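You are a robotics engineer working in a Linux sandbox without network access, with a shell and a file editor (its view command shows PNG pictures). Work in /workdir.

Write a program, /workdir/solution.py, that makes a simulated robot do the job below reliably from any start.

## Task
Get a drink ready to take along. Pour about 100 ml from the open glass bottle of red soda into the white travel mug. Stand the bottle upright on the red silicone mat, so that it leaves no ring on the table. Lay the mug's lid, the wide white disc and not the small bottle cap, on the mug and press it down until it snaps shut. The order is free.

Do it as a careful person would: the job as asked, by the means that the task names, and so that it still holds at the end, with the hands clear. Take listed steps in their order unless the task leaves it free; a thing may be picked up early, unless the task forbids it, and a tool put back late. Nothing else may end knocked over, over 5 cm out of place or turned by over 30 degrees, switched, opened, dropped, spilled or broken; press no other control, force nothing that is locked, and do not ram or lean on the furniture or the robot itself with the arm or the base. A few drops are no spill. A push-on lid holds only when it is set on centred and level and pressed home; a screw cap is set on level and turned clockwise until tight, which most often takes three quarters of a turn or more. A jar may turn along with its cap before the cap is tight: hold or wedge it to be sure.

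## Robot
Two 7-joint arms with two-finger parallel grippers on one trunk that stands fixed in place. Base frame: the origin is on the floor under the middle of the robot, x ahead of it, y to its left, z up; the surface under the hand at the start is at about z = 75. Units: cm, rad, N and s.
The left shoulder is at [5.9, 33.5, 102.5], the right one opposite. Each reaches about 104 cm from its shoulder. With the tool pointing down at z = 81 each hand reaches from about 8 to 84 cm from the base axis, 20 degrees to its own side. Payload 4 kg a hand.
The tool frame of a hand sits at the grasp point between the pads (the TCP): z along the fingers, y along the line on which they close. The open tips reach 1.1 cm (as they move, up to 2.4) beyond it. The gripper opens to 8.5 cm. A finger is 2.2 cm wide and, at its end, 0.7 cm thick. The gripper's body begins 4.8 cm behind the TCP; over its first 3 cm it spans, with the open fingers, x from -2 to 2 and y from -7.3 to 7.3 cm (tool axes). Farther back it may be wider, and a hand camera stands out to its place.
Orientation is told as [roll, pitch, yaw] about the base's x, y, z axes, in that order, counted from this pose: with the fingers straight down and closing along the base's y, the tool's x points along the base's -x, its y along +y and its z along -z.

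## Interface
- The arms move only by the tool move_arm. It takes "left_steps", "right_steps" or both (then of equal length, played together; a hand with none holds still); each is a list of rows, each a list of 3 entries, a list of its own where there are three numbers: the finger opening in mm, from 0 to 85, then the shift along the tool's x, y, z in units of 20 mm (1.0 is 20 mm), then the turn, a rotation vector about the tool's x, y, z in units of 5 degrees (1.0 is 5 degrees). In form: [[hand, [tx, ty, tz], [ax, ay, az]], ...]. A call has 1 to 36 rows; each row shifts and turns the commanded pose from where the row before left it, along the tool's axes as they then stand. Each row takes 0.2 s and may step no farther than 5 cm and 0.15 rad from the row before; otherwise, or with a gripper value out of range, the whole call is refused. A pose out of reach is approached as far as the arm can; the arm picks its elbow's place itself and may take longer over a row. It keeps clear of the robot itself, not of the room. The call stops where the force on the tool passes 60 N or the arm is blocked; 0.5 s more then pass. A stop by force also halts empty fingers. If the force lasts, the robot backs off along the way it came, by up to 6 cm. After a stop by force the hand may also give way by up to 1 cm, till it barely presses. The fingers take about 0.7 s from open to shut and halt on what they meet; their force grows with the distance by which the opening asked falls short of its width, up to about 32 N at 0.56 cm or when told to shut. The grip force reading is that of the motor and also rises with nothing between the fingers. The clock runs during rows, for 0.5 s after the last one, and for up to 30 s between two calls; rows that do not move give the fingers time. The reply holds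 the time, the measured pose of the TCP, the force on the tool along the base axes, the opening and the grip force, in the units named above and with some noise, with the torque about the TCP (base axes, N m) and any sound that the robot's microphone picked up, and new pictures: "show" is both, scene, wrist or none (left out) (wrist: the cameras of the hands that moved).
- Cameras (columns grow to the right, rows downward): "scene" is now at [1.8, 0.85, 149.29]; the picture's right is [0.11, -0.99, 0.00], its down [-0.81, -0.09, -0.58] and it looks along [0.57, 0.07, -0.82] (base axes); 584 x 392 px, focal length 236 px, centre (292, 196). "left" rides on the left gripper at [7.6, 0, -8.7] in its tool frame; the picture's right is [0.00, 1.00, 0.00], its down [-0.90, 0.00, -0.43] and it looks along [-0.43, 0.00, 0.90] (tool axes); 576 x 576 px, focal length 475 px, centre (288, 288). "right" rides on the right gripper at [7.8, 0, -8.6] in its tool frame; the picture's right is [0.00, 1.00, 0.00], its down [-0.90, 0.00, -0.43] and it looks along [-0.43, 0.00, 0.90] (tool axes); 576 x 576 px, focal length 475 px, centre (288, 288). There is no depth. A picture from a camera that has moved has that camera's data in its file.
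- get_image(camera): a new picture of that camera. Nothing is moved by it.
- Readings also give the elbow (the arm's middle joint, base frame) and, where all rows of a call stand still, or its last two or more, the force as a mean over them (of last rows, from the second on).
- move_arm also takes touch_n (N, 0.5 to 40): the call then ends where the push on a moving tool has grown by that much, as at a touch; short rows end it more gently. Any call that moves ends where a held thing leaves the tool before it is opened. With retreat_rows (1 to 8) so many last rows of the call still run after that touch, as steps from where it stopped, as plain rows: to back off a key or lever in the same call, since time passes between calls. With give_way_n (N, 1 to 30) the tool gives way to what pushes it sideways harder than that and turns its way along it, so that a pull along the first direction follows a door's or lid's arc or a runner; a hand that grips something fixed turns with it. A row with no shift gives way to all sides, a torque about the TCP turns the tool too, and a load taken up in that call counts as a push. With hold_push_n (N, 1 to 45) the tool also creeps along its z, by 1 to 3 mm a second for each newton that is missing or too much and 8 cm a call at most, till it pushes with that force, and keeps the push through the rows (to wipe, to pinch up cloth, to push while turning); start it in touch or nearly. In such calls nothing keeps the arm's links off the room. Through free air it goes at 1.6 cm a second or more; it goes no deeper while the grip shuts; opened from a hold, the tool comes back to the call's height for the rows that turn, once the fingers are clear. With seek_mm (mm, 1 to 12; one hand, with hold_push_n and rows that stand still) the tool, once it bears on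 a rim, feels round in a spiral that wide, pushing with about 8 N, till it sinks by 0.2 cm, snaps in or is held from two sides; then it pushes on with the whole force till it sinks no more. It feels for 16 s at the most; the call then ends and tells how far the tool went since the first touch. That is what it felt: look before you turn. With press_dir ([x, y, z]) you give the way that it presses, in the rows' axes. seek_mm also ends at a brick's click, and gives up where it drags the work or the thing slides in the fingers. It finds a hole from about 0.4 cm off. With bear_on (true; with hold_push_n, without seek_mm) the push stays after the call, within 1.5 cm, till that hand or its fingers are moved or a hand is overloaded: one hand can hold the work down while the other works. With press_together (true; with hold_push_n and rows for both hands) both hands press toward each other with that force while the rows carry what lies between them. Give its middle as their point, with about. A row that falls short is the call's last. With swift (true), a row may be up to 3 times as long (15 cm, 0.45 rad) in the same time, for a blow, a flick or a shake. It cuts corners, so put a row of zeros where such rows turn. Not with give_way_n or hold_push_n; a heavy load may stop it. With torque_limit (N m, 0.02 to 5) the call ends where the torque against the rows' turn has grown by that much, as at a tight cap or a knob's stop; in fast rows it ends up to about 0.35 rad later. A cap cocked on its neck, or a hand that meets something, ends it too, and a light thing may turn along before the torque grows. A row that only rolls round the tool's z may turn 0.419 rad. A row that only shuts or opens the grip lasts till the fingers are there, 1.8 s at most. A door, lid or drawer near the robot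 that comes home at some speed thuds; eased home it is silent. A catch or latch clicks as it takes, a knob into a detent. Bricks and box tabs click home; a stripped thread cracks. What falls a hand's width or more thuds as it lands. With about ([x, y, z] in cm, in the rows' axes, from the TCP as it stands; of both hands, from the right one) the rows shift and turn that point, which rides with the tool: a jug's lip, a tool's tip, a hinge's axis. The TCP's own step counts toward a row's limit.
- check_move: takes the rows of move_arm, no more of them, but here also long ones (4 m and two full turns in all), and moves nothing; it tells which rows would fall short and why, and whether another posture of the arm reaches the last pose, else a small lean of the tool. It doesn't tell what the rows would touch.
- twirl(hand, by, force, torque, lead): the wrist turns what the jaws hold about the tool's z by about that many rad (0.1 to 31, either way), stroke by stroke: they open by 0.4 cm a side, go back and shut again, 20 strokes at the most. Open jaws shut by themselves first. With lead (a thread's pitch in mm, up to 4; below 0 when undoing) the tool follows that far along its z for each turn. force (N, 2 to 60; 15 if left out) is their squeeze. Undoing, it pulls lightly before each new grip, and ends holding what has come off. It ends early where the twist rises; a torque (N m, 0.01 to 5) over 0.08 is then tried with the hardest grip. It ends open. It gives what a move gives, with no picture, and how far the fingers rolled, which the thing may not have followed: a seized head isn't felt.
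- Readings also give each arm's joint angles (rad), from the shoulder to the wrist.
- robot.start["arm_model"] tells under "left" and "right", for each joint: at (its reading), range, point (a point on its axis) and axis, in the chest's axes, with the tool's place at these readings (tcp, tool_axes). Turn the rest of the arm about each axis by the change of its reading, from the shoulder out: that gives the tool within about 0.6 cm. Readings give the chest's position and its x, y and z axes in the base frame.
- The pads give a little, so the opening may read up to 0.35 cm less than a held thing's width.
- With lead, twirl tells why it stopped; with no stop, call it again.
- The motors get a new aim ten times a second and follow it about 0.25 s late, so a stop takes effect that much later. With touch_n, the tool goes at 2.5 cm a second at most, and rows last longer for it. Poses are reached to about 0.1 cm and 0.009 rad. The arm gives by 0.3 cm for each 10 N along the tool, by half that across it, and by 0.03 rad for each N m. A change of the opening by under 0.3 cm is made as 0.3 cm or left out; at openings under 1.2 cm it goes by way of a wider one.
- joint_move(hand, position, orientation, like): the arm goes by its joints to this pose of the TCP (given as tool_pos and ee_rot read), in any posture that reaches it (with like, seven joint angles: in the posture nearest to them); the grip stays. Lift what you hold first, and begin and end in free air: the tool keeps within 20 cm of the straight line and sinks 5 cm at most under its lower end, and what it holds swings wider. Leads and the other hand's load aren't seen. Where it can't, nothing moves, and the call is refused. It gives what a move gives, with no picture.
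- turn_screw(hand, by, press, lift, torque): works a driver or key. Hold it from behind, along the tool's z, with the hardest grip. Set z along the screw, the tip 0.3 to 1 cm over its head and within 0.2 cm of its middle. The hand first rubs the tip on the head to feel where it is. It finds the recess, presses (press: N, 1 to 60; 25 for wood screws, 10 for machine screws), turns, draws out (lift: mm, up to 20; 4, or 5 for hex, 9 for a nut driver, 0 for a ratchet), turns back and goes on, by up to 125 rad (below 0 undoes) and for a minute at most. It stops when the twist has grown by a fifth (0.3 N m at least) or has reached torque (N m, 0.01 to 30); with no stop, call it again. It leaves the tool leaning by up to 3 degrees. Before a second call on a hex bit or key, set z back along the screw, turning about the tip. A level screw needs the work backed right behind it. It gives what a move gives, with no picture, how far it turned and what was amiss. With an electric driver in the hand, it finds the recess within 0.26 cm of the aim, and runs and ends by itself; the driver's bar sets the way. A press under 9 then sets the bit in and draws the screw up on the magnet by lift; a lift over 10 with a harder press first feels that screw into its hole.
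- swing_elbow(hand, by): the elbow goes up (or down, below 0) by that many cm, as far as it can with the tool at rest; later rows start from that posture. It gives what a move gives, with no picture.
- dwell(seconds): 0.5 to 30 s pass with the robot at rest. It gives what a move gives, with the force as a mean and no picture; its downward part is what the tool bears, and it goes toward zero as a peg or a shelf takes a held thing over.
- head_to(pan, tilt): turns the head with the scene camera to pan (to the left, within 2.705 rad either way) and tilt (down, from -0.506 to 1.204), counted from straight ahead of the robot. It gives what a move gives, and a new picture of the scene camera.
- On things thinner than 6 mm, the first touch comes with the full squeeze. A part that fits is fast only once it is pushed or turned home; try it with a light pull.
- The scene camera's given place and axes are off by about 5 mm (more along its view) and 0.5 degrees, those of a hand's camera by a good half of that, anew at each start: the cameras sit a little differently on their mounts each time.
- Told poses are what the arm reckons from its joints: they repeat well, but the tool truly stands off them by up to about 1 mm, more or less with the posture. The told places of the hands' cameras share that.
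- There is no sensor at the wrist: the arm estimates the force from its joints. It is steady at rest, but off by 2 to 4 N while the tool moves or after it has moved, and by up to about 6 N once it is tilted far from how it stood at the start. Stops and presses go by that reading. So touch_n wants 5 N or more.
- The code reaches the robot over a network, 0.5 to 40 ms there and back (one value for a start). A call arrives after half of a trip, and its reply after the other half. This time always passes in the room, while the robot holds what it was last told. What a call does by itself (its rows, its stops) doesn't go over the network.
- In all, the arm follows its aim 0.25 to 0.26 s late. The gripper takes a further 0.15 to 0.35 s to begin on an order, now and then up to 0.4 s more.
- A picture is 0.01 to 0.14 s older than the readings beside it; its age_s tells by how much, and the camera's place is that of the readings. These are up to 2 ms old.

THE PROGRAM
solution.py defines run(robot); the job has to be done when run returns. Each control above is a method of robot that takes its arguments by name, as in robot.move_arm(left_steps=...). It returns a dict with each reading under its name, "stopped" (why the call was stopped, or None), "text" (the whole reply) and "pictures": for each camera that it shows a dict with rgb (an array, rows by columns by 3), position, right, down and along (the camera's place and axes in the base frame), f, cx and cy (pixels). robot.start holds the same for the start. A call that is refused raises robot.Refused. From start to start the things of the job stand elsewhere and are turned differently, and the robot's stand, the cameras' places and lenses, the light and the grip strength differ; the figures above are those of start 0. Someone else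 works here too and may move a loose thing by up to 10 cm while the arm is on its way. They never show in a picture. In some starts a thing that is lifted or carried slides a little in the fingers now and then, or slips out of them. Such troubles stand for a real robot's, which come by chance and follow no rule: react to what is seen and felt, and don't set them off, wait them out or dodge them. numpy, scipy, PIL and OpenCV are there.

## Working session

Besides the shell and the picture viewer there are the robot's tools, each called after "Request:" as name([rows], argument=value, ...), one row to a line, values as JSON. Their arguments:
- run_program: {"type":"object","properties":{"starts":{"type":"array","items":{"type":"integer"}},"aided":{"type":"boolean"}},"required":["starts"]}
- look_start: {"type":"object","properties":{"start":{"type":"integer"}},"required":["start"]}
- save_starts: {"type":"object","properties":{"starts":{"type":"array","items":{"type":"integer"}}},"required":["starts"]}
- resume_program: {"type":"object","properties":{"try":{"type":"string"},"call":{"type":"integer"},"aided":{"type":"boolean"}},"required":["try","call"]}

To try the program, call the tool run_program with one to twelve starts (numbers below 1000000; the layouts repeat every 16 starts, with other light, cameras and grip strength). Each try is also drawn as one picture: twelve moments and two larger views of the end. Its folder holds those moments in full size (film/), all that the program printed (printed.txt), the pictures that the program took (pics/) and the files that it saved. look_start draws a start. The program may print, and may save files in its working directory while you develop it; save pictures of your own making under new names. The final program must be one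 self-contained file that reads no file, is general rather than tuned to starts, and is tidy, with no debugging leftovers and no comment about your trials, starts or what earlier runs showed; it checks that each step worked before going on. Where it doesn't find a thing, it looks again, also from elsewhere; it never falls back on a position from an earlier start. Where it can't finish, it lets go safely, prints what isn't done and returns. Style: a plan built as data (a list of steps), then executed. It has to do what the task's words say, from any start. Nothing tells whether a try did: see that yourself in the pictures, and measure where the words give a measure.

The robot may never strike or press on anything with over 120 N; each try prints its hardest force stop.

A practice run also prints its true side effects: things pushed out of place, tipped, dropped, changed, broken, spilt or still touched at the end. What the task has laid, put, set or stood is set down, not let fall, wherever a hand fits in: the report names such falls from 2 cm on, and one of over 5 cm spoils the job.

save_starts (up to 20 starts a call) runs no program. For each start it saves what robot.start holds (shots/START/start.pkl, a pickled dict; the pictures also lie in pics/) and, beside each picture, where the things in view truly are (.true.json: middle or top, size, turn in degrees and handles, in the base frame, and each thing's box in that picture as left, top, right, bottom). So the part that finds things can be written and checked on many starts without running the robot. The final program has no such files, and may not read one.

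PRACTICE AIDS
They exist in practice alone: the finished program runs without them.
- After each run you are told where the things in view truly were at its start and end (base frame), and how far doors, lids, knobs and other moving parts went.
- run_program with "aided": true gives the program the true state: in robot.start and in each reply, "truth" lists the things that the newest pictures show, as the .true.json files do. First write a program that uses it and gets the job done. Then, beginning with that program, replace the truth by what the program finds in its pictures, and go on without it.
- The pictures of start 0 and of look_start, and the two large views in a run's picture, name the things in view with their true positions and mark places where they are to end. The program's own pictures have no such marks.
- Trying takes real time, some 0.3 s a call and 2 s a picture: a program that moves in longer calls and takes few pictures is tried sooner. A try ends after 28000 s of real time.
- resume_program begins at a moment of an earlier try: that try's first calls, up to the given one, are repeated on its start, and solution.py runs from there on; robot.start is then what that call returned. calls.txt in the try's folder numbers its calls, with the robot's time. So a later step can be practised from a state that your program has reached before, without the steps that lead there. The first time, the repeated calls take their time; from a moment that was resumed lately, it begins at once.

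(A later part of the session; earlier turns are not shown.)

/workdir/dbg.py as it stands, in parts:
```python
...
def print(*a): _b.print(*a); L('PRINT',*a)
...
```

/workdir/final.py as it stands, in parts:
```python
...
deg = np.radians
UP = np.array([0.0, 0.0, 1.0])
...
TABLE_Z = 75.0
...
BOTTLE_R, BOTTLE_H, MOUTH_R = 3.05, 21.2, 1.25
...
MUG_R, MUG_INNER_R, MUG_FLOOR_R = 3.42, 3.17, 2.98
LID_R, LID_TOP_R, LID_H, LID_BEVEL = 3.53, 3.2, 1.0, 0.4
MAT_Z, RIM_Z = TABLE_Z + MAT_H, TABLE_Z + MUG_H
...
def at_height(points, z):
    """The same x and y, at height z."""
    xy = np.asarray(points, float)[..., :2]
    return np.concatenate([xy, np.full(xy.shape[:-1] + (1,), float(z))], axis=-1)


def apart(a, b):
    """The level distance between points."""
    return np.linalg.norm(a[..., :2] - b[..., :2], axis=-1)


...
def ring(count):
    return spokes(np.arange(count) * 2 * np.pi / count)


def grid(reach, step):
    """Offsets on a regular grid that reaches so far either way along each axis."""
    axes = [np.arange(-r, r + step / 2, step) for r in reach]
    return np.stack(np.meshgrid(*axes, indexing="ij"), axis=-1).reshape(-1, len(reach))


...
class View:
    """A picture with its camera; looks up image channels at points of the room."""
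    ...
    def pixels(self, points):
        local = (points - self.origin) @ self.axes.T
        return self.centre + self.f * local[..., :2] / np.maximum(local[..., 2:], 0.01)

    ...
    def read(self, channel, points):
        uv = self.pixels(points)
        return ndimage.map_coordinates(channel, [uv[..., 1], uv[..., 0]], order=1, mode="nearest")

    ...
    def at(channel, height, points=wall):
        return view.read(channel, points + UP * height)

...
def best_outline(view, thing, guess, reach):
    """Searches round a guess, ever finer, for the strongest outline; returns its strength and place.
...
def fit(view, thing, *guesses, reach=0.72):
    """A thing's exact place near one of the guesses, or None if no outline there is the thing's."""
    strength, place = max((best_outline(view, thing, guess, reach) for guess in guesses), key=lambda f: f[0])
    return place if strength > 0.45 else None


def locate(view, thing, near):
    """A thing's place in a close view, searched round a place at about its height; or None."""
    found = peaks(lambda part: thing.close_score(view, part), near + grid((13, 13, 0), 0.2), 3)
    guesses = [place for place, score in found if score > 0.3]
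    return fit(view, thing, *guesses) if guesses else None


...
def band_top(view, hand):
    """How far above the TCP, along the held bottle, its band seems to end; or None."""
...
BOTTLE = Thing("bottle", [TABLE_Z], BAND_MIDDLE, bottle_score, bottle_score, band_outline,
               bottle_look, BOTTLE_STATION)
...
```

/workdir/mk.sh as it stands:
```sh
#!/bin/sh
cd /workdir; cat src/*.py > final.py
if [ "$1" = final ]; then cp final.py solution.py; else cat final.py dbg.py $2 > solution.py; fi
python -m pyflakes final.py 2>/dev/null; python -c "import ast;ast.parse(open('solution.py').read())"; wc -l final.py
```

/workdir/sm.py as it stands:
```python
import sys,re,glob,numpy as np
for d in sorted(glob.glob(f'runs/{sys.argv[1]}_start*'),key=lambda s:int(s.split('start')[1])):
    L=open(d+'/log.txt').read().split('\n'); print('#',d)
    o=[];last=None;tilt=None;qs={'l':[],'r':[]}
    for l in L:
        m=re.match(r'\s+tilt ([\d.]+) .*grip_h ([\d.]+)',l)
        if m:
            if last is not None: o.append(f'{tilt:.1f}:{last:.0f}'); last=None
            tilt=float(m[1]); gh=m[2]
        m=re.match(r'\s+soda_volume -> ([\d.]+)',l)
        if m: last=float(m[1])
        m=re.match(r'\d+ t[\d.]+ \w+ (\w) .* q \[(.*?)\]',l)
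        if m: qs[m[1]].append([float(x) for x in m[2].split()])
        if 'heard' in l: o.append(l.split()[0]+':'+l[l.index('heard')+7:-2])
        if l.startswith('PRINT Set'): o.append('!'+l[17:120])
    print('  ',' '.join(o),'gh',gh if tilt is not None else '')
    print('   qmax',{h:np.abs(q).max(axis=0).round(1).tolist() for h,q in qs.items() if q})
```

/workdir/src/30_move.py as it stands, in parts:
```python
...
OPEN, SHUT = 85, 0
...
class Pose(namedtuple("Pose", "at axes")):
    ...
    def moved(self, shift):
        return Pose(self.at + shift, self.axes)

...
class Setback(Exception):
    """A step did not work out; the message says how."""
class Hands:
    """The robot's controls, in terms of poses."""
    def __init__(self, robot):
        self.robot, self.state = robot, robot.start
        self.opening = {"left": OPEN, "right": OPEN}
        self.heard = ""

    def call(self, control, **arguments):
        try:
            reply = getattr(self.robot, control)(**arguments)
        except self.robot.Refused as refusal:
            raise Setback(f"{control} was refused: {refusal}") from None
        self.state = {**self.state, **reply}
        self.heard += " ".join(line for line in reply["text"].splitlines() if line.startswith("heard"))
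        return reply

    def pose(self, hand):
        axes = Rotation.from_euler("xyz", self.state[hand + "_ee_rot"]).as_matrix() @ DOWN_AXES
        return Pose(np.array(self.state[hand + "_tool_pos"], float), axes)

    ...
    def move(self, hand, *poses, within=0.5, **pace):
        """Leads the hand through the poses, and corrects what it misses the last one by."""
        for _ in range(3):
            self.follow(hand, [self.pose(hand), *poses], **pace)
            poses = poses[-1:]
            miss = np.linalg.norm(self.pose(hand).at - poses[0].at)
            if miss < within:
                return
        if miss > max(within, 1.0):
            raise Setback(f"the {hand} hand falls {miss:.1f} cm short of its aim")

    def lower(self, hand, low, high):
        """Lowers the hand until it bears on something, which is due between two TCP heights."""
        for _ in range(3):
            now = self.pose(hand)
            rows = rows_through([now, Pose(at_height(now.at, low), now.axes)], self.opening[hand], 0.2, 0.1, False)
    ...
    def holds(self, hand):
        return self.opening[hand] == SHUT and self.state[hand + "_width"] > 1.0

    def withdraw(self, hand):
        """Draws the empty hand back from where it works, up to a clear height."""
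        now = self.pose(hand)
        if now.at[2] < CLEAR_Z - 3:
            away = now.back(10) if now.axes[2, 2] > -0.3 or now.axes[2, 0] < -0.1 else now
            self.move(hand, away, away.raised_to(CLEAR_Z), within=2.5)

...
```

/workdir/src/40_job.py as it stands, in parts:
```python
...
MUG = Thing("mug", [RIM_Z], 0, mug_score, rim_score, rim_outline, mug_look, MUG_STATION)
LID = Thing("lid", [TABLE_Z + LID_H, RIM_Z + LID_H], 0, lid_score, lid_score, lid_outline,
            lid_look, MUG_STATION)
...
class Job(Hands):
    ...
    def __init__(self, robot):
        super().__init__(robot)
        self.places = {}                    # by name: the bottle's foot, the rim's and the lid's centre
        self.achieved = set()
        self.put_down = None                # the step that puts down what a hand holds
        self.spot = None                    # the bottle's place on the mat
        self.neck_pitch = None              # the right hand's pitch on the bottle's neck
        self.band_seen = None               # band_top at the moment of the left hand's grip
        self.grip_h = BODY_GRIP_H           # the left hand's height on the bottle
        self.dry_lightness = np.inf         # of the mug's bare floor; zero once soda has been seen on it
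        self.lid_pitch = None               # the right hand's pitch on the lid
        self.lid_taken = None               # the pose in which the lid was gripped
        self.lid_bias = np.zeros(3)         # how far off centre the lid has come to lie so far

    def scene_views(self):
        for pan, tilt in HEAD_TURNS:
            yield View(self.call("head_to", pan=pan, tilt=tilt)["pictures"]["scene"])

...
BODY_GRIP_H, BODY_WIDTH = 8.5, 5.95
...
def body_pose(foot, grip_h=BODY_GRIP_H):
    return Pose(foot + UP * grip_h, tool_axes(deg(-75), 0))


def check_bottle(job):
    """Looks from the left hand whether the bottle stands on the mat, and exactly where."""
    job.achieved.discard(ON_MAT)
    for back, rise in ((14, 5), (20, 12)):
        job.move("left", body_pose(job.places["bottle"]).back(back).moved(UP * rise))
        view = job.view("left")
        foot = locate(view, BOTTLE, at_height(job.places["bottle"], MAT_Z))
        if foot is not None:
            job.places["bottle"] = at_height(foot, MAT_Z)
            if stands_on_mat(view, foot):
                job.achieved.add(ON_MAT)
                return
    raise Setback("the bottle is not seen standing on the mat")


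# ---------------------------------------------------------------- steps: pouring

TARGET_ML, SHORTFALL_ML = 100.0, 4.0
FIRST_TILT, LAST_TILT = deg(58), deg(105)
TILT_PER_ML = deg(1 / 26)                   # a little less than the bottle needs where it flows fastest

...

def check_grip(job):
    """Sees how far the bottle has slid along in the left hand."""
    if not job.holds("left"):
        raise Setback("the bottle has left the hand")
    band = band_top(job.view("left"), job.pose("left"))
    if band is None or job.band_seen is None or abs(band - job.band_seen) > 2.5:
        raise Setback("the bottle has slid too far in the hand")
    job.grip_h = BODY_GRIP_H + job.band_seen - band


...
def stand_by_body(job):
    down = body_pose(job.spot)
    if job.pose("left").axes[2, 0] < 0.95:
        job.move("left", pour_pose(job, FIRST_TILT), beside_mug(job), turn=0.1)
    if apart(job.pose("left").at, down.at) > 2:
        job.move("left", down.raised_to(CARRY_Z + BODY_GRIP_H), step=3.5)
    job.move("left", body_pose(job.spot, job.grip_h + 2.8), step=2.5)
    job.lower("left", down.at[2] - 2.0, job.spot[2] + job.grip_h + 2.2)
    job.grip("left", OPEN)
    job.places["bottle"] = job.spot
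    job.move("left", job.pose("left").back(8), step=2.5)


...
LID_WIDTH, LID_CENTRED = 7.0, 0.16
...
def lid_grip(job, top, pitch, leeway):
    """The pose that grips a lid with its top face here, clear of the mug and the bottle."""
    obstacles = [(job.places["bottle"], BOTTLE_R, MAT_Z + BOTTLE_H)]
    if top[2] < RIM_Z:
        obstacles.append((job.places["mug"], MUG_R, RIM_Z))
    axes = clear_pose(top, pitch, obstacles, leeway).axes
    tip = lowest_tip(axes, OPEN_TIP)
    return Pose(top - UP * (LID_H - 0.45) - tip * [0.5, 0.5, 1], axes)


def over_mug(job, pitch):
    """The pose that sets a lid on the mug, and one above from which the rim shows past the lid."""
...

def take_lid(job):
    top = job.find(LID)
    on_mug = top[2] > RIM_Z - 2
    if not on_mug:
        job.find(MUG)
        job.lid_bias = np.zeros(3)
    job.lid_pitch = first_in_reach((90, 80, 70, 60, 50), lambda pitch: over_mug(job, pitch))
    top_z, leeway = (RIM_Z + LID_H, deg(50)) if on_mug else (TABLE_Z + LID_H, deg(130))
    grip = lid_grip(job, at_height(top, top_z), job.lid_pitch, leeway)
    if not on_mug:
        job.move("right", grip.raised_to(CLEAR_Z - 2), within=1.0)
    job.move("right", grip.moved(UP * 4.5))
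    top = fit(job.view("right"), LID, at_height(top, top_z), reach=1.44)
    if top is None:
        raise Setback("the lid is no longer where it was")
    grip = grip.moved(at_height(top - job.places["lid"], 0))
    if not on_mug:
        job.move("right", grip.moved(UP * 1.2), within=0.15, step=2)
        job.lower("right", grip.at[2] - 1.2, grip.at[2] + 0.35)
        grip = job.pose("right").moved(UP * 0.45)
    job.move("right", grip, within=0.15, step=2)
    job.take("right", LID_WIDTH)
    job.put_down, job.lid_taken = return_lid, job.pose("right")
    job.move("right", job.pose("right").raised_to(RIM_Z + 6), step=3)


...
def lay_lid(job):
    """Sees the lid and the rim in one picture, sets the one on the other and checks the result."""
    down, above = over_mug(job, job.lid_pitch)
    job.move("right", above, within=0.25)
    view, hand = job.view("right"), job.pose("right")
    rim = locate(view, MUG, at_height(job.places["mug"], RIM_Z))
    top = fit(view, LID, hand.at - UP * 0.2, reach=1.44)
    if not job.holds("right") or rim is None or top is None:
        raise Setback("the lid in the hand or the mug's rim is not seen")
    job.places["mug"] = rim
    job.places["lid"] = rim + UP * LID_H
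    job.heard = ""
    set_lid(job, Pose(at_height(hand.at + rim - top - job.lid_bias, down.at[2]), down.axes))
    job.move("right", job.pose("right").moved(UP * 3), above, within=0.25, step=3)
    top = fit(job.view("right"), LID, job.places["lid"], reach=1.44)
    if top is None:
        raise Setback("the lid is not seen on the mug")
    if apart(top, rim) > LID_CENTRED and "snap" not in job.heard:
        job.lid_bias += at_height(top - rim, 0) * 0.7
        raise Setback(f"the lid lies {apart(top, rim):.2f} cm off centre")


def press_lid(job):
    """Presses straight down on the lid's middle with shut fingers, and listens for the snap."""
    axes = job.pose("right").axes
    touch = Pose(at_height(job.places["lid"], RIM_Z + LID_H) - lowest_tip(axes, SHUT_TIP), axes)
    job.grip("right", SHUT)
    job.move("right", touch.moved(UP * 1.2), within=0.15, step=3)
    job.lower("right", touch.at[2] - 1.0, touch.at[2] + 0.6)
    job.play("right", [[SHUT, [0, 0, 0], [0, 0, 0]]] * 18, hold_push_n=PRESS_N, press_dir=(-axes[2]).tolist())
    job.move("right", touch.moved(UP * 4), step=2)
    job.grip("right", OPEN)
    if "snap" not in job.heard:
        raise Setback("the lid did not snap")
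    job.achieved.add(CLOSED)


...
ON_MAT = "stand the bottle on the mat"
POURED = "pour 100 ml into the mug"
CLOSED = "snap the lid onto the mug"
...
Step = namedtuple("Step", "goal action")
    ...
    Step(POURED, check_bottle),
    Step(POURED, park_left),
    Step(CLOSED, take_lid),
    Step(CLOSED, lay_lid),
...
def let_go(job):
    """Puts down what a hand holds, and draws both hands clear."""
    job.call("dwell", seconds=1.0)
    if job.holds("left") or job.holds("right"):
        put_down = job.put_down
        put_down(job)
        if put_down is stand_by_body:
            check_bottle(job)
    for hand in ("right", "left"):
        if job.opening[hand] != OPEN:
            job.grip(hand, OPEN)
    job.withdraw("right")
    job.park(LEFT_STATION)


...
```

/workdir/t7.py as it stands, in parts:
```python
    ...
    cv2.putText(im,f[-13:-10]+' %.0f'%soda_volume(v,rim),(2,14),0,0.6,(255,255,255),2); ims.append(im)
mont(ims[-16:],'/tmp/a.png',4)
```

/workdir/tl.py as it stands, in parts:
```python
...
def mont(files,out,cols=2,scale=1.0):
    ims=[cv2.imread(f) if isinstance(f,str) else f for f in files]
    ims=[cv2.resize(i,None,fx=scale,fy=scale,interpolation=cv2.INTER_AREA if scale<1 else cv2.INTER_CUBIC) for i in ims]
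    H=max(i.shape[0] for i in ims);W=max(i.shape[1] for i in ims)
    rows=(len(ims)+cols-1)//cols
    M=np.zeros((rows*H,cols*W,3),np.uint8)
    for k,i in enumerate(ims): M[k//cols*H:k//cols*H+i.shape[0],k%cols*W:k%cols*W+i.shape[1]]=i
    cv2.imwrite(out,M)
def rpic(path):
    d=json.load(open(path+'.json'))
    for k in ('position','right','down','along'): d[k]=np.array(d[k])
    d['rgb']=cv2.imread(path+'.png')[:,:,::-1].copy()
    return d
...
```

```bash
cd /workdir && python - <<'EOF'
p='src/40_job.py'; s=open(p).read()
def rep(a,b):
    global s
    assert s.count(a)==1,(s.count(a),a); s=s.replace(a,b)
rep('''def check_bottle(job):
    """Looks from the left hand whether the bottle stands on the mat, and exactly where."""''','''def look_at_bottle(job):
    """Looks from the left hand whether the bottle stands on the mat, and exactly where."""''')
rep('''                job.achieved.add(ON_MAT)
                return
    raise Setback("the bottle is not seen standing on the mat")
''','''                job.achieved.add(ON_MAT)
                return


def check_bottle(job):
    look_at_bottle(job)
    if ON_MAT not in job.achieved:
        raise Setback("the bottle is not seen standing on the mat")
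''')
rep("TILT_PER_ML = deg(1 / 26) ","TILT_PER_ML = deg(1 / 30) ")
rep('''def check_grip(job):
    """Sees how far the bottle has slid along in the left hand."""
    if not job.holds("left"):
        raise Setback("the bottle has left the hand")
    band = band_top(job.view("left"), job.pose("left"))
    if band is None or job.band_seen is None or abs(band - job.band_seen) > 2.5:
        raise Setback("the bottle has slid too far in the hand")
    job.grip_h = BODY_GRIP_H + job.band_seen - band
''','''def measure_grip(job):
    """Sees how far the bottle has slid along in the left hand; False if that cannot be told."""
    band = band_top(job.view("left"), job.pose("left"))
    known = band is not None and job.band_seen is not None and job.state["left_width"] > BODY_WIDTH - 0.5
    if known:
        job.grip_h = BODY_GRIP_H + job.band_seen - band
    return known


def check_grip(job):
    if not measure_grip(job) or abs(job.grip_h - BODY_GRIP_H) > 2.5:
        raise Setback("the bottle has slid too far in the hand")
''')
rep('''    job.move("left", body_pose(job.spot, job.grip_h + 2.8), step=2.5)
    job.lower("left", down.at[2] - 2.0, job.spot[2] + job.grip_h + 2.2)
''','''    if measure_grip(job):
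        job.move("left", body_pose(job.spot, job.grip_h + 2.8), step=2.5)
        job.lower("left", down.at[2] - 2.0, job.spot[2] + job.grip_h + 2.4)
    else:
        job.lower("left", down.at[2] - 2.0, job.spot[2] + BOTTLE_H)
''')
rep('''    obstacles = [(job.places["bottle"], BOTTLE_R, MAT_Z + BOTTLE_H)]
''','''    obstacles = [(job.places["bottle"], BOTTLE_R, MAT_Z + BOTTLE_H), *job.bumps]
''')
rep('''        job.lower("right", grip.at[2] - 1.2, grip.at[2] + 0.35)
        grip = job.pose("right").moved(UP * 0.45)
''','''        grip = feel_for_table(job, grip)
''')
rep('''def take_lid(job):''','''def feel_for_table(job, grip):
    """The grip pose with the finger tips just off the table; notes where they meet something else."""
    job.move("right", grip.moved(UP * 1.2), within=0.15, step=2)
    try:
        job.lower("right", grip.at[2] - 1.2, grip.at[2] + 0.35)
    except Setback:
        job.bumps += [(grip.at + side * grip.axes[:, 1], 1.0, TABLE_Z + 6) for side in (-5.5, 5.5)]
        raise
    return job.pose("right").moved(UP * 0.45)


def take_lid(job):''')
rep('''        job.move("right", grip.moved(UP * 1.2), within=0.15, step=2)
        grip = feel_for_table''','''        grip = feel_for_table''')
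rep('''        self.lid_bias = np.zeros(3)  ''','''        self.bumps = []                     # obstacles that the fingers have met beside the lid
        self.lid_bias = np.zeros(3)  ''')
rep('''    down, above = over_mug(job, job.lid_pitch)
    job.move("right", above, within=0.25)
    view, hand = job.view("right"), job.pose("right")
    rim = locate(view, MUG, at_height(job.places["mug"], RIM_Z))
    top = fit(view, LID, hand.at - UP * 0.2, reach=1.44)
    if not job.holds("right") or rim is None or top is None:
        raise Setback("the lid in the hand or the mug's rim is not seen")
    job.places["mug"] = rim
    job.places["lid"] = rim + UP * LID_H
    job.heard = ""
''','''    for _ in range(3):
        down, above = over_mug(job, job.lid_pitch)
        job.move("right", above, within=0.25)
        view, hand = job.view("right"), job.pose("right")
        rim = locate(view, MUG, at_height(job.places["mug"], RIM_Z))
        top = fit(view, LID, hand.at - UP * 0.5, reach=1.44)
        if not job.holds("right") or rim is None or top is None:
            raise Setback("the lid in the hand or the mug's rim is not seen")
        aimed, job.places["mug"] = job.places["mug"], rim
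        if apart(rim, aimed) < 1.5:
            break
    job.places["lid"] = rim + UP * LID_H
''')
rep('''    if apart(top, rim) > LID_CENTRED and "snap" not in job.heard:''','''    if apart(top, rim) > LID_CENTRED and CLOSED not in job.achieved:''')
rep('''    if "snap" not in job.heard:
        raise Setback("the lid did not snap")
    job.achieved.add(CLOSED)
''','''    if CLOSED not in job.achieved:
        raise Setback("the lid did not snap")
''')
rep('''    def scene_views(self):''','''    def call(self, control, **arguments):
        """As Hands.call; also listens for the lid's snap."""
        reply = super().call(control, **arguments)
        heard = [line for line in reply["text"].splitlines() if line.startswith("heard")]
        if self.put_down is return_lid and any("snap" in line for line in heard):
            self.achieved.add(CLOSED)
        return reply

    def scene_views(self):''')
rep('''    Step(POURED, park_left),
''','''    Step(CLOSED, park_left),
''')
rep('''        put_down = job.put_down
        put_down(job)
        if put_down is stand_by_body:
            check_bottle(job)
    for hand in ("right", "left"):
        if job.opening[hand] != OPEN:
            job.grip(hand, OPEN)
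    job.withdraw("right")
''','''        job.put_down(job)
    for hand in ("right", "left"):
        if job.opening[hand] != OPEN:
            job.grip(hand, OPEN)
    job.withdraw("right")
    if job.put_down is stand_by_body and ON_MAT not in job.achieved:
        job.withdraw("left")
        look_at_bottle(job)
''')
open(p,'w').write(s)
p='src/30_move.py'; s=open(p).read()
rep('''        self.heard = ""
''','')
rep('''        self.heard += " ".join(line for line in reply["text"].splitlines() if line.startswith("heard"))
''','')
open(p,'w').write(s)
EOF
./mk.sh dbg; grep -n "heard" final.py; grep -c touch_n runs/01[012]*/log.txt
```

```text
994 final.py
559:        heard = [line for line in reply["text"].splitlines() if line.startswith("heard")]
560:        if self.put_down is return_lid and any("snap" in line for line in heard):
runs/010_start1/log.txt:5
runs/011_start0/log.txt:5
runs/011_start10/log.txt:1
runs/011_start15/log.txt:7
runs/011_start4/log.txt:5
runs/012_start10/log.txt:5
runs/012_start15/log.txt:5
runs/012_start2/log.txt:5
runs/012_start3/log.txt:5
runs/012_start5/log.txt:5
runs/012_start6/log.txt:5
```

Request:
run_program(starts=[7,8,9,11,12,13,14], aided=true)

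```text
start 7: the program ran to its end; ended at 396 s after 213 calls; force stops 0; side effects: none; picture: runs/013_start7/film.png
truly, at the start (base frame, cm): cranberry soda bottle middle [67.5, -22.9, 85.6], turned -157.0 degrees; white travel mug middle [59.8, -11.3, 81.3], turned -24.0 degrees; silicone iron rest middle [45.0, 15.0, 75.2], turned 180.0 degrees; bottle cap middle [45.0, -35.0, 75.6], turned 180.0 degrees; dial middle [60.0, -2.0, 79.8], turned to 0.0 degrees (shut 0.0, open 355.0)
truly, at the end (base frame, cm): cranberry soda bottle middle [43.9, 14.8, 86.0], turned -120.0 degrees; white travel mug middle [59.8, -11.3, 81.3], turned -24.0 degrees; silicone iron rest middle [45.0, 15.0, 75.2], turned 180.0 degrees; stoneware jar middle [40.0, 75.0, 80.2], turned 180.0 degrees; lake practice board middle [65.5, 55.0, 75.3], turned -90.0 degrees; forest practice board middle [65.5, 35.0, 75.3], turned -90.0 degrees; used round brush middle [36.0, -65.1, 84.1], turned -180.0 degrees; bottle cap middle [45.0, -35.0, 75.6], turned 180.0 degrees
truly, parts that move: dial turns from 0 (shut) to 355 (open) degrees: 0 at the start, 0 to 0 on the way, 0 at the end
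Setback in take_neck: the right hand was stopped in row 5 (right hand): the held thing left the tool; the commanded pose is now the measured one.
Setback in take_body: the left hand was stopped in row 6 (left hand): the held thing left the tool; the commanded pose is now the measured one.
The mug holds 107 ml.
Setback in lay_lid: the right hand was stopped in row 5 (right hand): the held thing left the tool; the commanded pose is now the measured one.
Setback in lay_lid: the lid in the hand or the mug's rim is not seen.
The drink is ready.

start 8: the program ran to its end; ended at 284 s after 141 calls; force stops 0; side effects: none; picture: runs/013_start8/film.png
truly, at the start (base frame, cm): cranberry soda bottle middle [72.4, -13.1, 85.6], turned -1.0 degrees; white travel mug middle [54.0, -20.3, 81.3], turned -133.0 degrees; silicone iron rest middle [45.0, 15.0, 75.2], turned 180.0 degrees; mug lid middle [37.0, -10.0, 75.5], turned 180.0 degrees; dial middle [60.0, -2.0, 79.8], turned to 0.0 degrees (shut 0.0, open 355.0); bottle cap middle [45.0, -35.0, 75.6], turned 180.0 degrees; kitchen timer middle [60.0, -2.0, 76.7], turned -90.0 degrees
truly, at the end (base frame, cm): cranberry soda bottle middle [43.7, 15.6, 86.0], turned 31.0 degrees; white travel mug middle [54.0, -20.3, 81.3], turned -133.0 degrees; silicone iron rest middle [45.0, 15.0, 75.2], turned 180.0 degrees; mug lid middle [54.0, -20.3, 88.0], turned 157.0 degrees; stoneware jar middle [40.0, 75.0, 80.2], turned 180.0 degrees; lake practice board middle [65.5, 55.0, 75.3], turned -90.0 degrees; forest practice board middle [65.5, 35.0, 75.3], turned -90.0 degrees; used round brush middle [36.0, -65.1, 84.1], turned -180.0 degrees; bottle cap middle [45.0, -35.0, 75.6], turned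 180.0 degrees
truly, parts that move: dial turns from 0 (shut) to 355 (open) degrees: 0 at the start, 0 to 0 on the way, 0 at the end
The mug holds 106 ml.
The drink is ready.

start 9: the program ran to its end; ended at 286 s after 143 calls; force stops 0; side effects: none; picture: runs/013_start9/film.png
truly, at the start (base frame, cm): cranberry soda bottle middle [73.8, -16.9, 85.6], turned -84.0 degrees; white travel mug middle [59.2, -17.1, 81.3], turned 36.0 degrees; silicone iron rest middle [50.0, 10.0, 75.2], turned 180.0 degrees; dial middle [65.0, -7.0, 79.8], turned to 0.0 degrees (shut 0.0, open 355.0); bottle cap middle [50.0, -40.0, 75.6], turned 180.0 degrees; kitchen timer middle [65.0, -7.0, 76.7], turned -90.0 degrees; mug lid middle [42.0, -15.0, 75.5], turned 180.0 degrees; spare palette middle [70.5, 8.5, 75.8], turned 180.0 degrees; bottle cap middle [82.3, -6.4, 94.5], turned 170.0 degrees
truly, at the end (base frame, cm): cranberry soda bottle middle [50.0, 9.4, 86.0], turned -54.0 degrees; white travel mug middle [59.2, -17.1, 81.3], turned 36.0 degrees; silicone iron rest middle [50.0, 10.0, 75.2], turned 180.0 degrees; stoneware jar middle [45.0, 70.0, 80.2], turned 180.0 degrees; lake practice board middle [70.5, 50.0, 75.3], turned -90.0 degrees; bottle cap middle [50.0, -40.0, 75.6], turned 180.0 degrees; mug lid middle [59.2, -17.1, 88.0], turned 170.0 degrees
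truly, parts that move: dial turns from 0 (shut) to 355 (open) degrees: 0 at the start, 0 to 0 on the way, 0 at the end
The mug holds 98 ml.
The drink is ready.

start 11: the program ran to its end; ended at 286 s after 140 calls; force stops 0; side effects: none; picture: runs/013_start11/film.png
truly, at the start (base frame, cm): cranberry soda bottle middle [67.5, -27.9, 85.6], turned 0.0 degrees; white travel mug middle [48.4, -13.3, 81.3], turned 62.0 degrees; silicone iron rest middle [45.0, 10.0, 75.2], turned 180.0 degrees; bottle cap middle [77.3, -6.4, 94.5], turned 170.0 degrees; dial middle [60.0, -7.0, 79.8], turned to 0.0 degrees (shut 0.0, open 355.0); kitchen timer middle [60.0, -7.0, 76.7], turned -90.0 degrees; spare palette middle [65.5, 8.5, 75.8], turned 180.0 degrees; green soda bottle middle [77.3, -6.4, 84.9], turned 170.0 degrees; nozzle cap middle [81.6, 2.4, 85.0], turned -180.0 degrees; cordless table lamp middle [89.9, -12.2, 92.3], turned 180.0 degrees; clear squeeze bottle middle [81.6, 2.4, 79.4], turned 180.0 degrees; craft stick middle [82.7, -1.0, 80.0], turned 174.0 degrees; craft stick middle [83.1, -0.6, 80.0], turned 146.0 degrees; craft stick middle [82.7, -2.8, 80.0], turned -155.0 degrees; craft stick middle [82.8, -2.4, 80.0], turned 178.0 degrees; craft stick middle [83.7, 0.6, 80.0], turned 145.0 degrees
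truly, at the end (base frame, cm): cranberry soda bottle middle [45.3, 10.1, 86.0], turned 44.0 degrees; white travel mug middle [48.5, -13.3, 81.3], turned 62.0 degrees; silicone iron rest middle [45.0, 10.0, 75.2], turned -180.0 degrees; stoneware jar middle [40.0, 70.0, 80.2], turned -180.0 degrees; mug lid middle [48.5, -13.3, 88.1], turned 156.0 degrees; lake practice board middle [65.5, 50.0, 75.3], turned -90.0 degrees; bottle cap middle [45.0, -40.0, 75.6], turned -180.0 degrees; forest practice board middle [65.5, 30.0, 75.3], turned -90.0 degrees; work card middle [63.0, 67.0, 75.0], turned -90.0 degrees
truly, parts that move: dial turns from 0 (shut) to 355 (open) degrees: 0 at the start, 0 to 0 on the way, 0 at the end
The mug holds 102 ml.
The drink is ready.

start 12: the program ran to its end; ended at 284 s after 142 calls; force stops 0; side effects: none; picture: runs/013_start12/film.png
truly, at the start (base frame, cm): cranberry soda bottle middle [70.0, -25.5, 85.6], turned -91.0 degrees; white travel mug middle [44.2, -1.0, 81.3], turned -8.0 degrees; silicone iron rest middle [45.0, 15.0, 75.2], turned 180.0 degrees; dial middle [60.0, -2.0, 79.8], turned to 0.0 degrees (shut 0.0, open 355.0); bottle cap middle [77.3, -1.4, 94.5], turned 170.0 degrees; mug lid middle [37.0, -10.0, 75.5], turned 180.0 degrees; bottle cap middle [45.0, -35.0, 75.6], turned 180.0 degrees; kitchen timer middle [60.0, -2.0, 76.7], turned -90.0 degrees; spare palette middle [65.5, 13.5, 75.8], turned 180.0 degrees
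truly, at the end (base frame, cm): cranberry soda bottle middle [44.1, 14.8, 86.0], turned -38.0 degrees; white travel mug middle [44.2, -1.0, 81.3], turned -8.0 degrees; silicone iron rest middle [45.0, 15.0, 75.2], turned 180.0 degrees; stoneware jar middle [40.0, 75.0, 80.2], turned 180.0 degrees; lake practice board middle [65.5, 55.0, 75.3], turned -90.0 degrees; forest practice board middle [65.5, 35.0, 75.3], turned -90.0 degrees; bottle cap middle [45.0, -35.0, 75.6], turned 180.0 degrees; used round brush middle [36.0, -65.1, 84.1], turned -180.0 degrees
truly, parts that move: dial turns from 0 (shut) to 355 (open) degrees: 0 at the start, 0 to 0 on the way, 0 at the end
The mug holds 98 ml.
The drink is ready.

start 13: the program ran to its end; ended at 275 s after 131 calls; force stops 0; side effects: none; picture: runs/013_start13/film.png
truly, at the start (base frame, cm): cranberry soda bottle middle [76.7, -3.5, 85.6], turned 9.0 degrees; white travel mug middle [59.9, -7.5, 81.3], turned -157.0 degrees; silicone iron rest middle [55.0, 30.0, 75.2], turned 180.0 degrees; mug lid middle [47.0, 5.0, 75.5], turned 180.0 degrees; dial middle [70.0, 13.0, 79.8], turned to 0.0 degrees (shut 0.0, open 355.0); kitchen timer middle [70.0, 13.0, 76.7], turned -90.0 degrees
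truly, at the end (base frame, cm): cranberry soda bottle middle [53.7, 30.0, 86.0], turned 35.0 degrees; white travel mug middle [59.9, -7.4, 81.3], turned -157.0 degrees; silicone iron rest middle [55.0, 30.0, 75.2], turned 180.0 degrees; used round brush middle [46.0, -50.1, 84.1], turned -180.0 degrees; used flat brush middle [45.5, -51.0, 84.6], turned 180.0 degrees; used filbert brush middle [46.2, -52.0, 83.6], turned 180.0 degrees; brown brush pot middle [48.0, -51.0, 80.2], turned 180.0 degrees
truly, parts that move: dial turns from 0 (shut) to 355 (open) degrees: 0 at the start, 0 to 0 on the way, 0 at the end
The mug holds 97 ml.
The drink is ready.

start 14: the program ran to its end; ended at 292 s after 145 calls; force stops 0; side effects: none; picture: runs/013_start14/film.png
truly, at the start (base frame, cm): cranberry soda bottle middle [73.1, -13.9, 85.6], turned -155.0 degrees; white travel mug middle [56.2, -15.2, 81.3], turned 102.0 degrees; silicone iron rest middle [55.0, 20.0, 75.2], turned 180.0 degrees
truly, at the end (base frame, cm): cranberry soda bottle middle [55.4, 20.5, 86.0], turned -120.0 degrees; white travel mug middle [56.3, -15.2, 81.3], turned 102.0 degrees; silicone iron rest middle [55.0, 20.0, 75.2], turned 180.0 degrees; used round brush middle [46.0, -60.1, 84.1], turned -180.0 degrees; mug lid middle [56.2, -15.2, 88.1], turned 155.0 degrees
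truly, parts that move: dial turns from 0 (shut) to 355 (open) degrees: 0 at the start, 0 to 0 on the way, 0 at the end
The mug holds 97 ml.
The drink is ready.
```

```bash
cd /workdir; python sm.py 013 | grep -v qmax; awk '/== take_lid/{f=1} f' runs/013_start7/log.txt | sed 's/F \[.*q \[[^]]*\]//; s/  */ /g' | cut -c1-130 | grep -v get_image | head -75
```

```text
# runs/013_start7
   !take_neck: the right hand was stopped in row 5 (right hand): the held thing left the tool; the commande !take_body: the left hand was stopped in row 6 (left hand): the held thing left the tool; the commanded  82.0:0 85.0:66 86.2:77 86.9:94 87.3:107 157:thud !lay_lid: the right hand was stopped in row 5 (right hand): the held thing left the tool; the commanded  !lay_lid: the lid in the hand or the mug's rim is not seen. 207:snap gh 8.50
# runs/013_start8
   85.0:36 87.1:81 87.8:91 88.1:106 136:snap gh 8.53
# runs/013_start9
   88.0:60 89.3:84 89.9:91 90.2:98 138:snap gh 8.47
# runs/013_start11
   85.0:49 86.7:66 87.8:102 134:snap gh 8.53
# runs/013_start12
   82.0:28 84.4:66 85.5:81 86.2:98 136:snap gh 8.56
# runs/013_start13
   82.0:26 84.5:66 85.6:97 125:snap gh 8.50
# runs/013_start14
   85.0:36 87.1:65 88.3:93 88.7:97 139:snap gh 8.59
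== take_lid
143 t280.4 joint r 0 [32.98, -38.03, 116.02] w 8.53 
144 head_to {'pan': 0.0, 'tilt': 0.9} 
145 t285.0 move_ r 10 [34.96, -12.29, 101.36] w 8.53 
 fit lid [ 37. -10.2 76. ] truth [37.0, -10.0, 75.5] -> [36.81 -9.84 75.81]
147 t288.6 move_ r 8 [56.49, -19.94, 100.96] w 8.53 
 fit mug [ 59.52 -11.33 87.5 ] truth [59.8, -11.3, 81.3] -> [ 59.54 -11.31 87.59]
149 t291.9 move_ r 11 [36.76, -9.8, 100.14] w 8.53 
150 t293.9 move_ r 7 [36.82, -9.8, 81.02] w 8.53 
 fit lid [36.81 -9.84 76. ] truth [37.0, -10.0, 75.5] -> [36.99 -9.85 76.1 ]
152 t295.2 move_ r 3 [36.99, -9.88, 77.77] w 8.53 
153 t298.3 move_ r 13 [36.93, -9.82, 76.04] w 8.53 {'touch_n': 8} stopped in row 12 (right hand): the force on the tool changed by
154 t299.0 move_ r 1 [37.01, -9.85, 76.5] w 8.53 
155 t300.7 move_ r 4 [36.96, -9.79, 76.6] w 7.08 
156 t303.1 move_ r 9 [36.92, -9.85, 93.38] w 7.08 
== lay_lid
157 t304.6 move_ r 7 [50.68, -12.39, 95.8] w 5.28 stopped in row 5 (right hand): the held thing left the tool; the commanded pose 
PRINT Setback in lay_lid: the right hand was stopped in row 5 (right hand): the held thing left the tool; the commanded pose is no
158 dwell {'seconds': 1.0} 
159 t308.5 move_ r 4 [50.63, -12.4, 95.8] w 8.53 
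160 t309.6 move_ r 3 [50.64, -12.33, 102.06] w 8.53 
== park_left
== take_lid
161 t311.3 move_ r 6 [34.21, -11.76, 101.38] w 8.53 
 fit lid [ 44.21 -11.24 76. ] truth [44.8, -11.5, 75.5] -> [ 44.52 -11.3 76.97]
163 t313.1 move_ r 3 [41.82, -12.98, 101.28] w 8.53 
 fit lid [ 54.32 -16.3 76. ] truth [44.8, -11.5, 75.5] -> [ 44.6 -11.21 77.12]
165 t316.9 move_ r 9 [56.4, -19.96, 101.02] w 8.53 
 fit mug [ 59.54 -11.31 87.5 ] truth [59.8, -11.3, 81.3] -> [ 59.55 -11.32 87.58]
167 t320.1 move_ r 11 [44.61, -11.18, 99.95] w 8.53 
168 t322.0 move_ r 7 [44.59, -11.24, 81.06] w 8.53 
 fit lid [ 44.6 -11.21 76. ] truth [44.8, -11.5, 75.5] -> [ 44.76 -11.33 76.11]
170 t323.4 move_ r 3 [44.69, -11.28, 77.74] w 8.53 
171 t326.4 move_ r 12 [44.71, -11.31, 76.05] w 8.53 {'touch_n': 8} stopped in row 12 (right hand): the force on the tool changed b
172 t327.1 move_ r 1 [44.72, -11.24, 76.52] w 8.53 
173 t329.0 move_ r 4 [44.76, -11.23, 76.63] w 6.99 
174 t331.4 move_ r 9 [44.75, -11.19, 93.34] w 6.99 
== lay_lid
175 t332.7 move_ r 4 [54.9, -13.35, 96.43] w 6.99 
 fit mug [ 59.95 -11.12 87.5 ] truth [59.8, -11.3, 81.3] -> None
 fit lid [ 54.9 -13.35 95.93] truth [54.8, -13.4, 95.3] -> [ 54.93 -13.23 95.91]
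PRINT Setback in lay_lid: the lid in the hand or the mug's rim is not seen.
177 dwell {'seconds': 1.0} 
178 t336.1 move_ r 4 [44.79, -11.22, 93.54] w 6.99 
179 t338.2 move_ r 8 [44.71, -11.24, 78.06] w 6.99 
180 t338.9 move_ r 1 [44.8, -11.22, 78.17] w 6.99 
181 t341.7 move_ r 17 [44.78, -11.14, 76.62] w 6.99 {'touch_n': 8} stopped in row 11 (right hand): the force on the tool changed b
182 t343.6 move_ r 4 [44.78, -11.14, 76.62] w 8.53 
183 t346.0 move_ r 9 [44.74, -11.14, 102.03] w 8.53 
== park_left
== take_lid
184 t347.7 move_ r 6 [41.76, -12.88, 101.28] w 8.53 
 fit lid [ 45. -11.01 76. ] truth [44.7, -11.2, 75.5] -> [ 44.66 -10.95 77.16]
186 t351.5 move_ r 9 [56.49, -19.83, 100.92] w 8.53 
 fit mug [ 59.55 -11.32 87.5 ] truth [59.8, -11.3, 81.3] -> [ 59.57 -11.31 87.52]
188 t354.6 move_ r 11 [44.72, -10.93, 100.01] w 8.53 
189 t356.6 move_ r 7 [44.57, -11.02, 81.05] w 8.53 
 fit lid [ 44.66 -10.95 76. ] truth [44.7, -11.2, 75.5] -> [ 44.72 -11.09 76.12]
191 t358.1 move_ r 3 [44.67, -11.02, 77.73] w 8.53 
192 t361.1 move_ r 12 [44.73, -11.01, 76.02] w 8.53 {'touch_n': 8} stopped in row 12 (right hand): the force on the tool changed b
193 t361.8 move_ r 1 [44.73, -11.0, 76.49] w 8.53 
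194 t363.7 move_ r 4 [44.74, -10.96, 76.62] w 6.99 
195 t366.1 move_ r 9 [44.71, -11.04, 93.37] w 6.99 
== lay_lid
196 t367.4 move_ r 4 [54.86, -13.19, 96.35] w 6.96 
 fit mug [ 59.97 -11.11 87.5 ] truth [59.8, -11.3, 81.3] -> [ 59.85 -11.15 87.64]
 fit lid [ 54.86 -13.19 95.85] truth [54.7, -13.3, 95.9] -> [ 54.84 -13.14 96.48]
198 t369.3 move_ r 4 [59.96, -11.23, 90.65] w 6.96 
199 t370.0 move_ r 1 [59.85, -11.09, 90.59] w 6.96 
200 t370.8 move_ r 1 [59.85, -11.23, 90.56] w 6.96 
201 t373.8 move_ r 17 [59.91, -11.26, 88.99] w 6.96 {'touch_n': 8} stopped in row 12 (right hand): the force on the tool changed b
202 t375.5 move_ r 4 [59.91, -11.26, 88.99] w 8.53 
203 t377.2 move_ r 6 [54.81, -13.24, 96.59] w 8.53 
 fit lid [ 59.85 -11.15 88.64] truth [59.8, -11.3, 88.1] -> [ 59.82 -11.14 88.64]
== press_lid
```

```bash
cd /workdir && python - <<'EOF'
from tl import *
exec(open('final.py').read())
np.set_printoptions(precision=2,suppress=True)
F=sorted(glob.glob('runs/013_start7/pics/*right.png'))[-7:]
print(F)
ims=[]
for f in F:
    p=rpic(f[:-4]); v=View(p); im=p['rgb'][:,:,::-1].copy()
    st,pl=best_outline(v,MUG,np.array([59.8,-11.2,87.5]),0.72)
    cv2.putText(im,f[-13:-10]+' %.2f %s'%(st,pl),(2,20),0,0.6,(0,0,255),2)
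    for q in v.pixels(pl+ring(48)*MUG_INNER_R): cv2.circle(im,tuple(q.round().astype(int)),1,(0,255,0),-1)
    ims.append(im)
mont([ims[k] for k in (0,1,4,5)],'/tmp/a.png',2,1.0)
EOF
```

```text
['runs/013_start7/pics/198_right.png', 'runs/013_start7/pics/205_right.png', 'runs/013_start7/pics/215_right.png', 'runs/013_start7/pics/217_right.png', 'runs/013_start7/pics/221_right.png', 'runs/013_start7/pics/228_right.png', 'runs/013_start7/pics/236_right.png']
```

View /tmp/a.png

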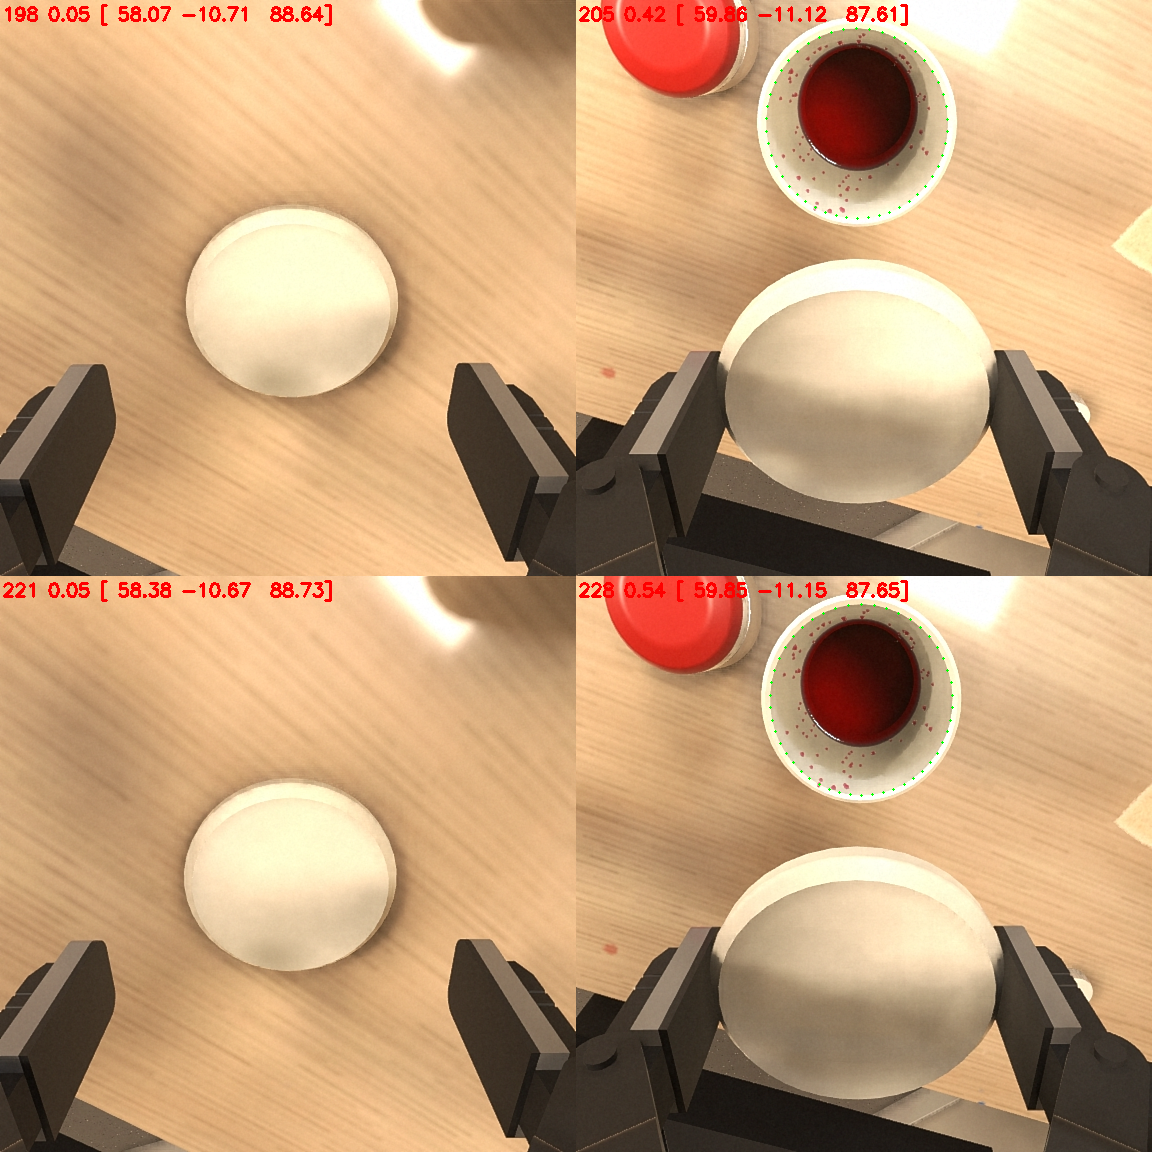

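```bash
cd /workdir && cat > ds.py <<'EOF'
from tl import *
import re
def dataset(pat='01[0-9]_*'):
    out=[]
    for d in sorted(glob.glob('/workdir/runs/'+pat)):
        try: L=open(d+'/log.txt').read().split('\n')
        except: continue
        P={c:sorted(glob.glob(f'{d}/pics/*_{c}.png'))[1:] for c in ('left','right')}; n={'left':0,'right':0}; step=None; cur=None
        for l in L:
            if l.startswith('=='): step=l[3:]
            m=re.search(r"get_image \{'camera': '(\w+)'",l)
            if m: cur=P[m[1]][n[m[1]]]; n[m[1]]+=1
            m=re.match(r'\s+fit (\w+) \[(.*?)\] truth (.*) -> (.*)',l)
            if m:
                g=np.array([float(x) for x in m[2].split()])
                r=None if m[4].startswith('None') else np.array([float(x) for x in m[4].strip('[] ').split()])
                out.append(dict(run=d.split('/')[-1],step=step,pic=cur[:-4],thing=m[1],guess=g,res=r,truth=eval(m[3])))
    return out
EOF
cat > t11.py <<'EOF'
from ds import *
import collections
exec(open('final.py').read())
np.set_printoptions(precision=2,suppress=True,linewidth=200)
D=dataset(); seen=collections.Counter(); R=collections.defaultdict(list)
T={'mug':MUG,'lid':LID,'bottle':BOTTLE}
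for e in D:
    k=(e['run'],e['step'],e['thing']); seen[k]+=1
    if seen[k]>2 and not (e['step']=='pour' and seen[k]%8==0): continue
    v=View(rpic(e['pic'])); t=T[e['thing']]
    st,pl=best_outline(v,t,e['res'] if e['res'] is not None else e['guess'],0.24)
    z=min(t.heights,key=lambda z:abs(z-pl[2]))
    sc=max(t.close_score(v,(at_height(pl,z)+grid((1.2,1.2,0),0.2))))
    R[e['thing'],e['step']].append((st,sc,e['run'][2:]))
for k,v in R.items():
    a=np.array([x[:2] for x in v]); print(k,len(v),'outline min/med',a[:,0].min().round(2),np.median(a[:,0]).round(2),v[a[:,0].argmin()][2],' score',a[:,1].min().round(2),np.median(a[:,1]).round(2),v[a[:,1].argmin()][2])
EOF
time python t11.py
```

```text
('bottle', 'take_neck') 21 outline min/med 0.46 0.54 3_start12  score 0.67 0.76 1_start0
('bottle', 'check_bottle') 34 outline min/med 0.58 0.62 0_start1  score 0.92 1.0 2_start2
('mug', 'watch_mug') 34 outline min/med 0.69 0.8 3_start7  score 0.69 0.97 3_start13
('bottle', 'take_body') 19 outline min/med 0.58 0.62 0_start1  score 0.94 0.99 2_start2
('mug', 'pour') 70 outline min/med 0.62 0.76 2_start6  score 0.63 0.89 2_start6
('lid', 'take_lid') 32 outline min/med 0.66 0.77 3_start11  score 0.06 0.49 2_start3
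('mug', 'take_lid') 17 outline min/med 0.72 0.8 3_start9  score 0.79 0.94 3_start13
('mug', 'lay_lid') 17 outline min/med 0.42 0.63 3_start7  score 0.61 0.86 2_start15
('lid', 'lay_lid') 32 outline min/med 0.51 0.69 1_start4  score 0.0 0.28 3_start13
('bottle', 'pour') 2 outline min/med 0.59 0.59 1_start15  score 0.98 0.98 1_start15
real	0m19.479s
user	0m19.017s
sys	0m0.256s
```

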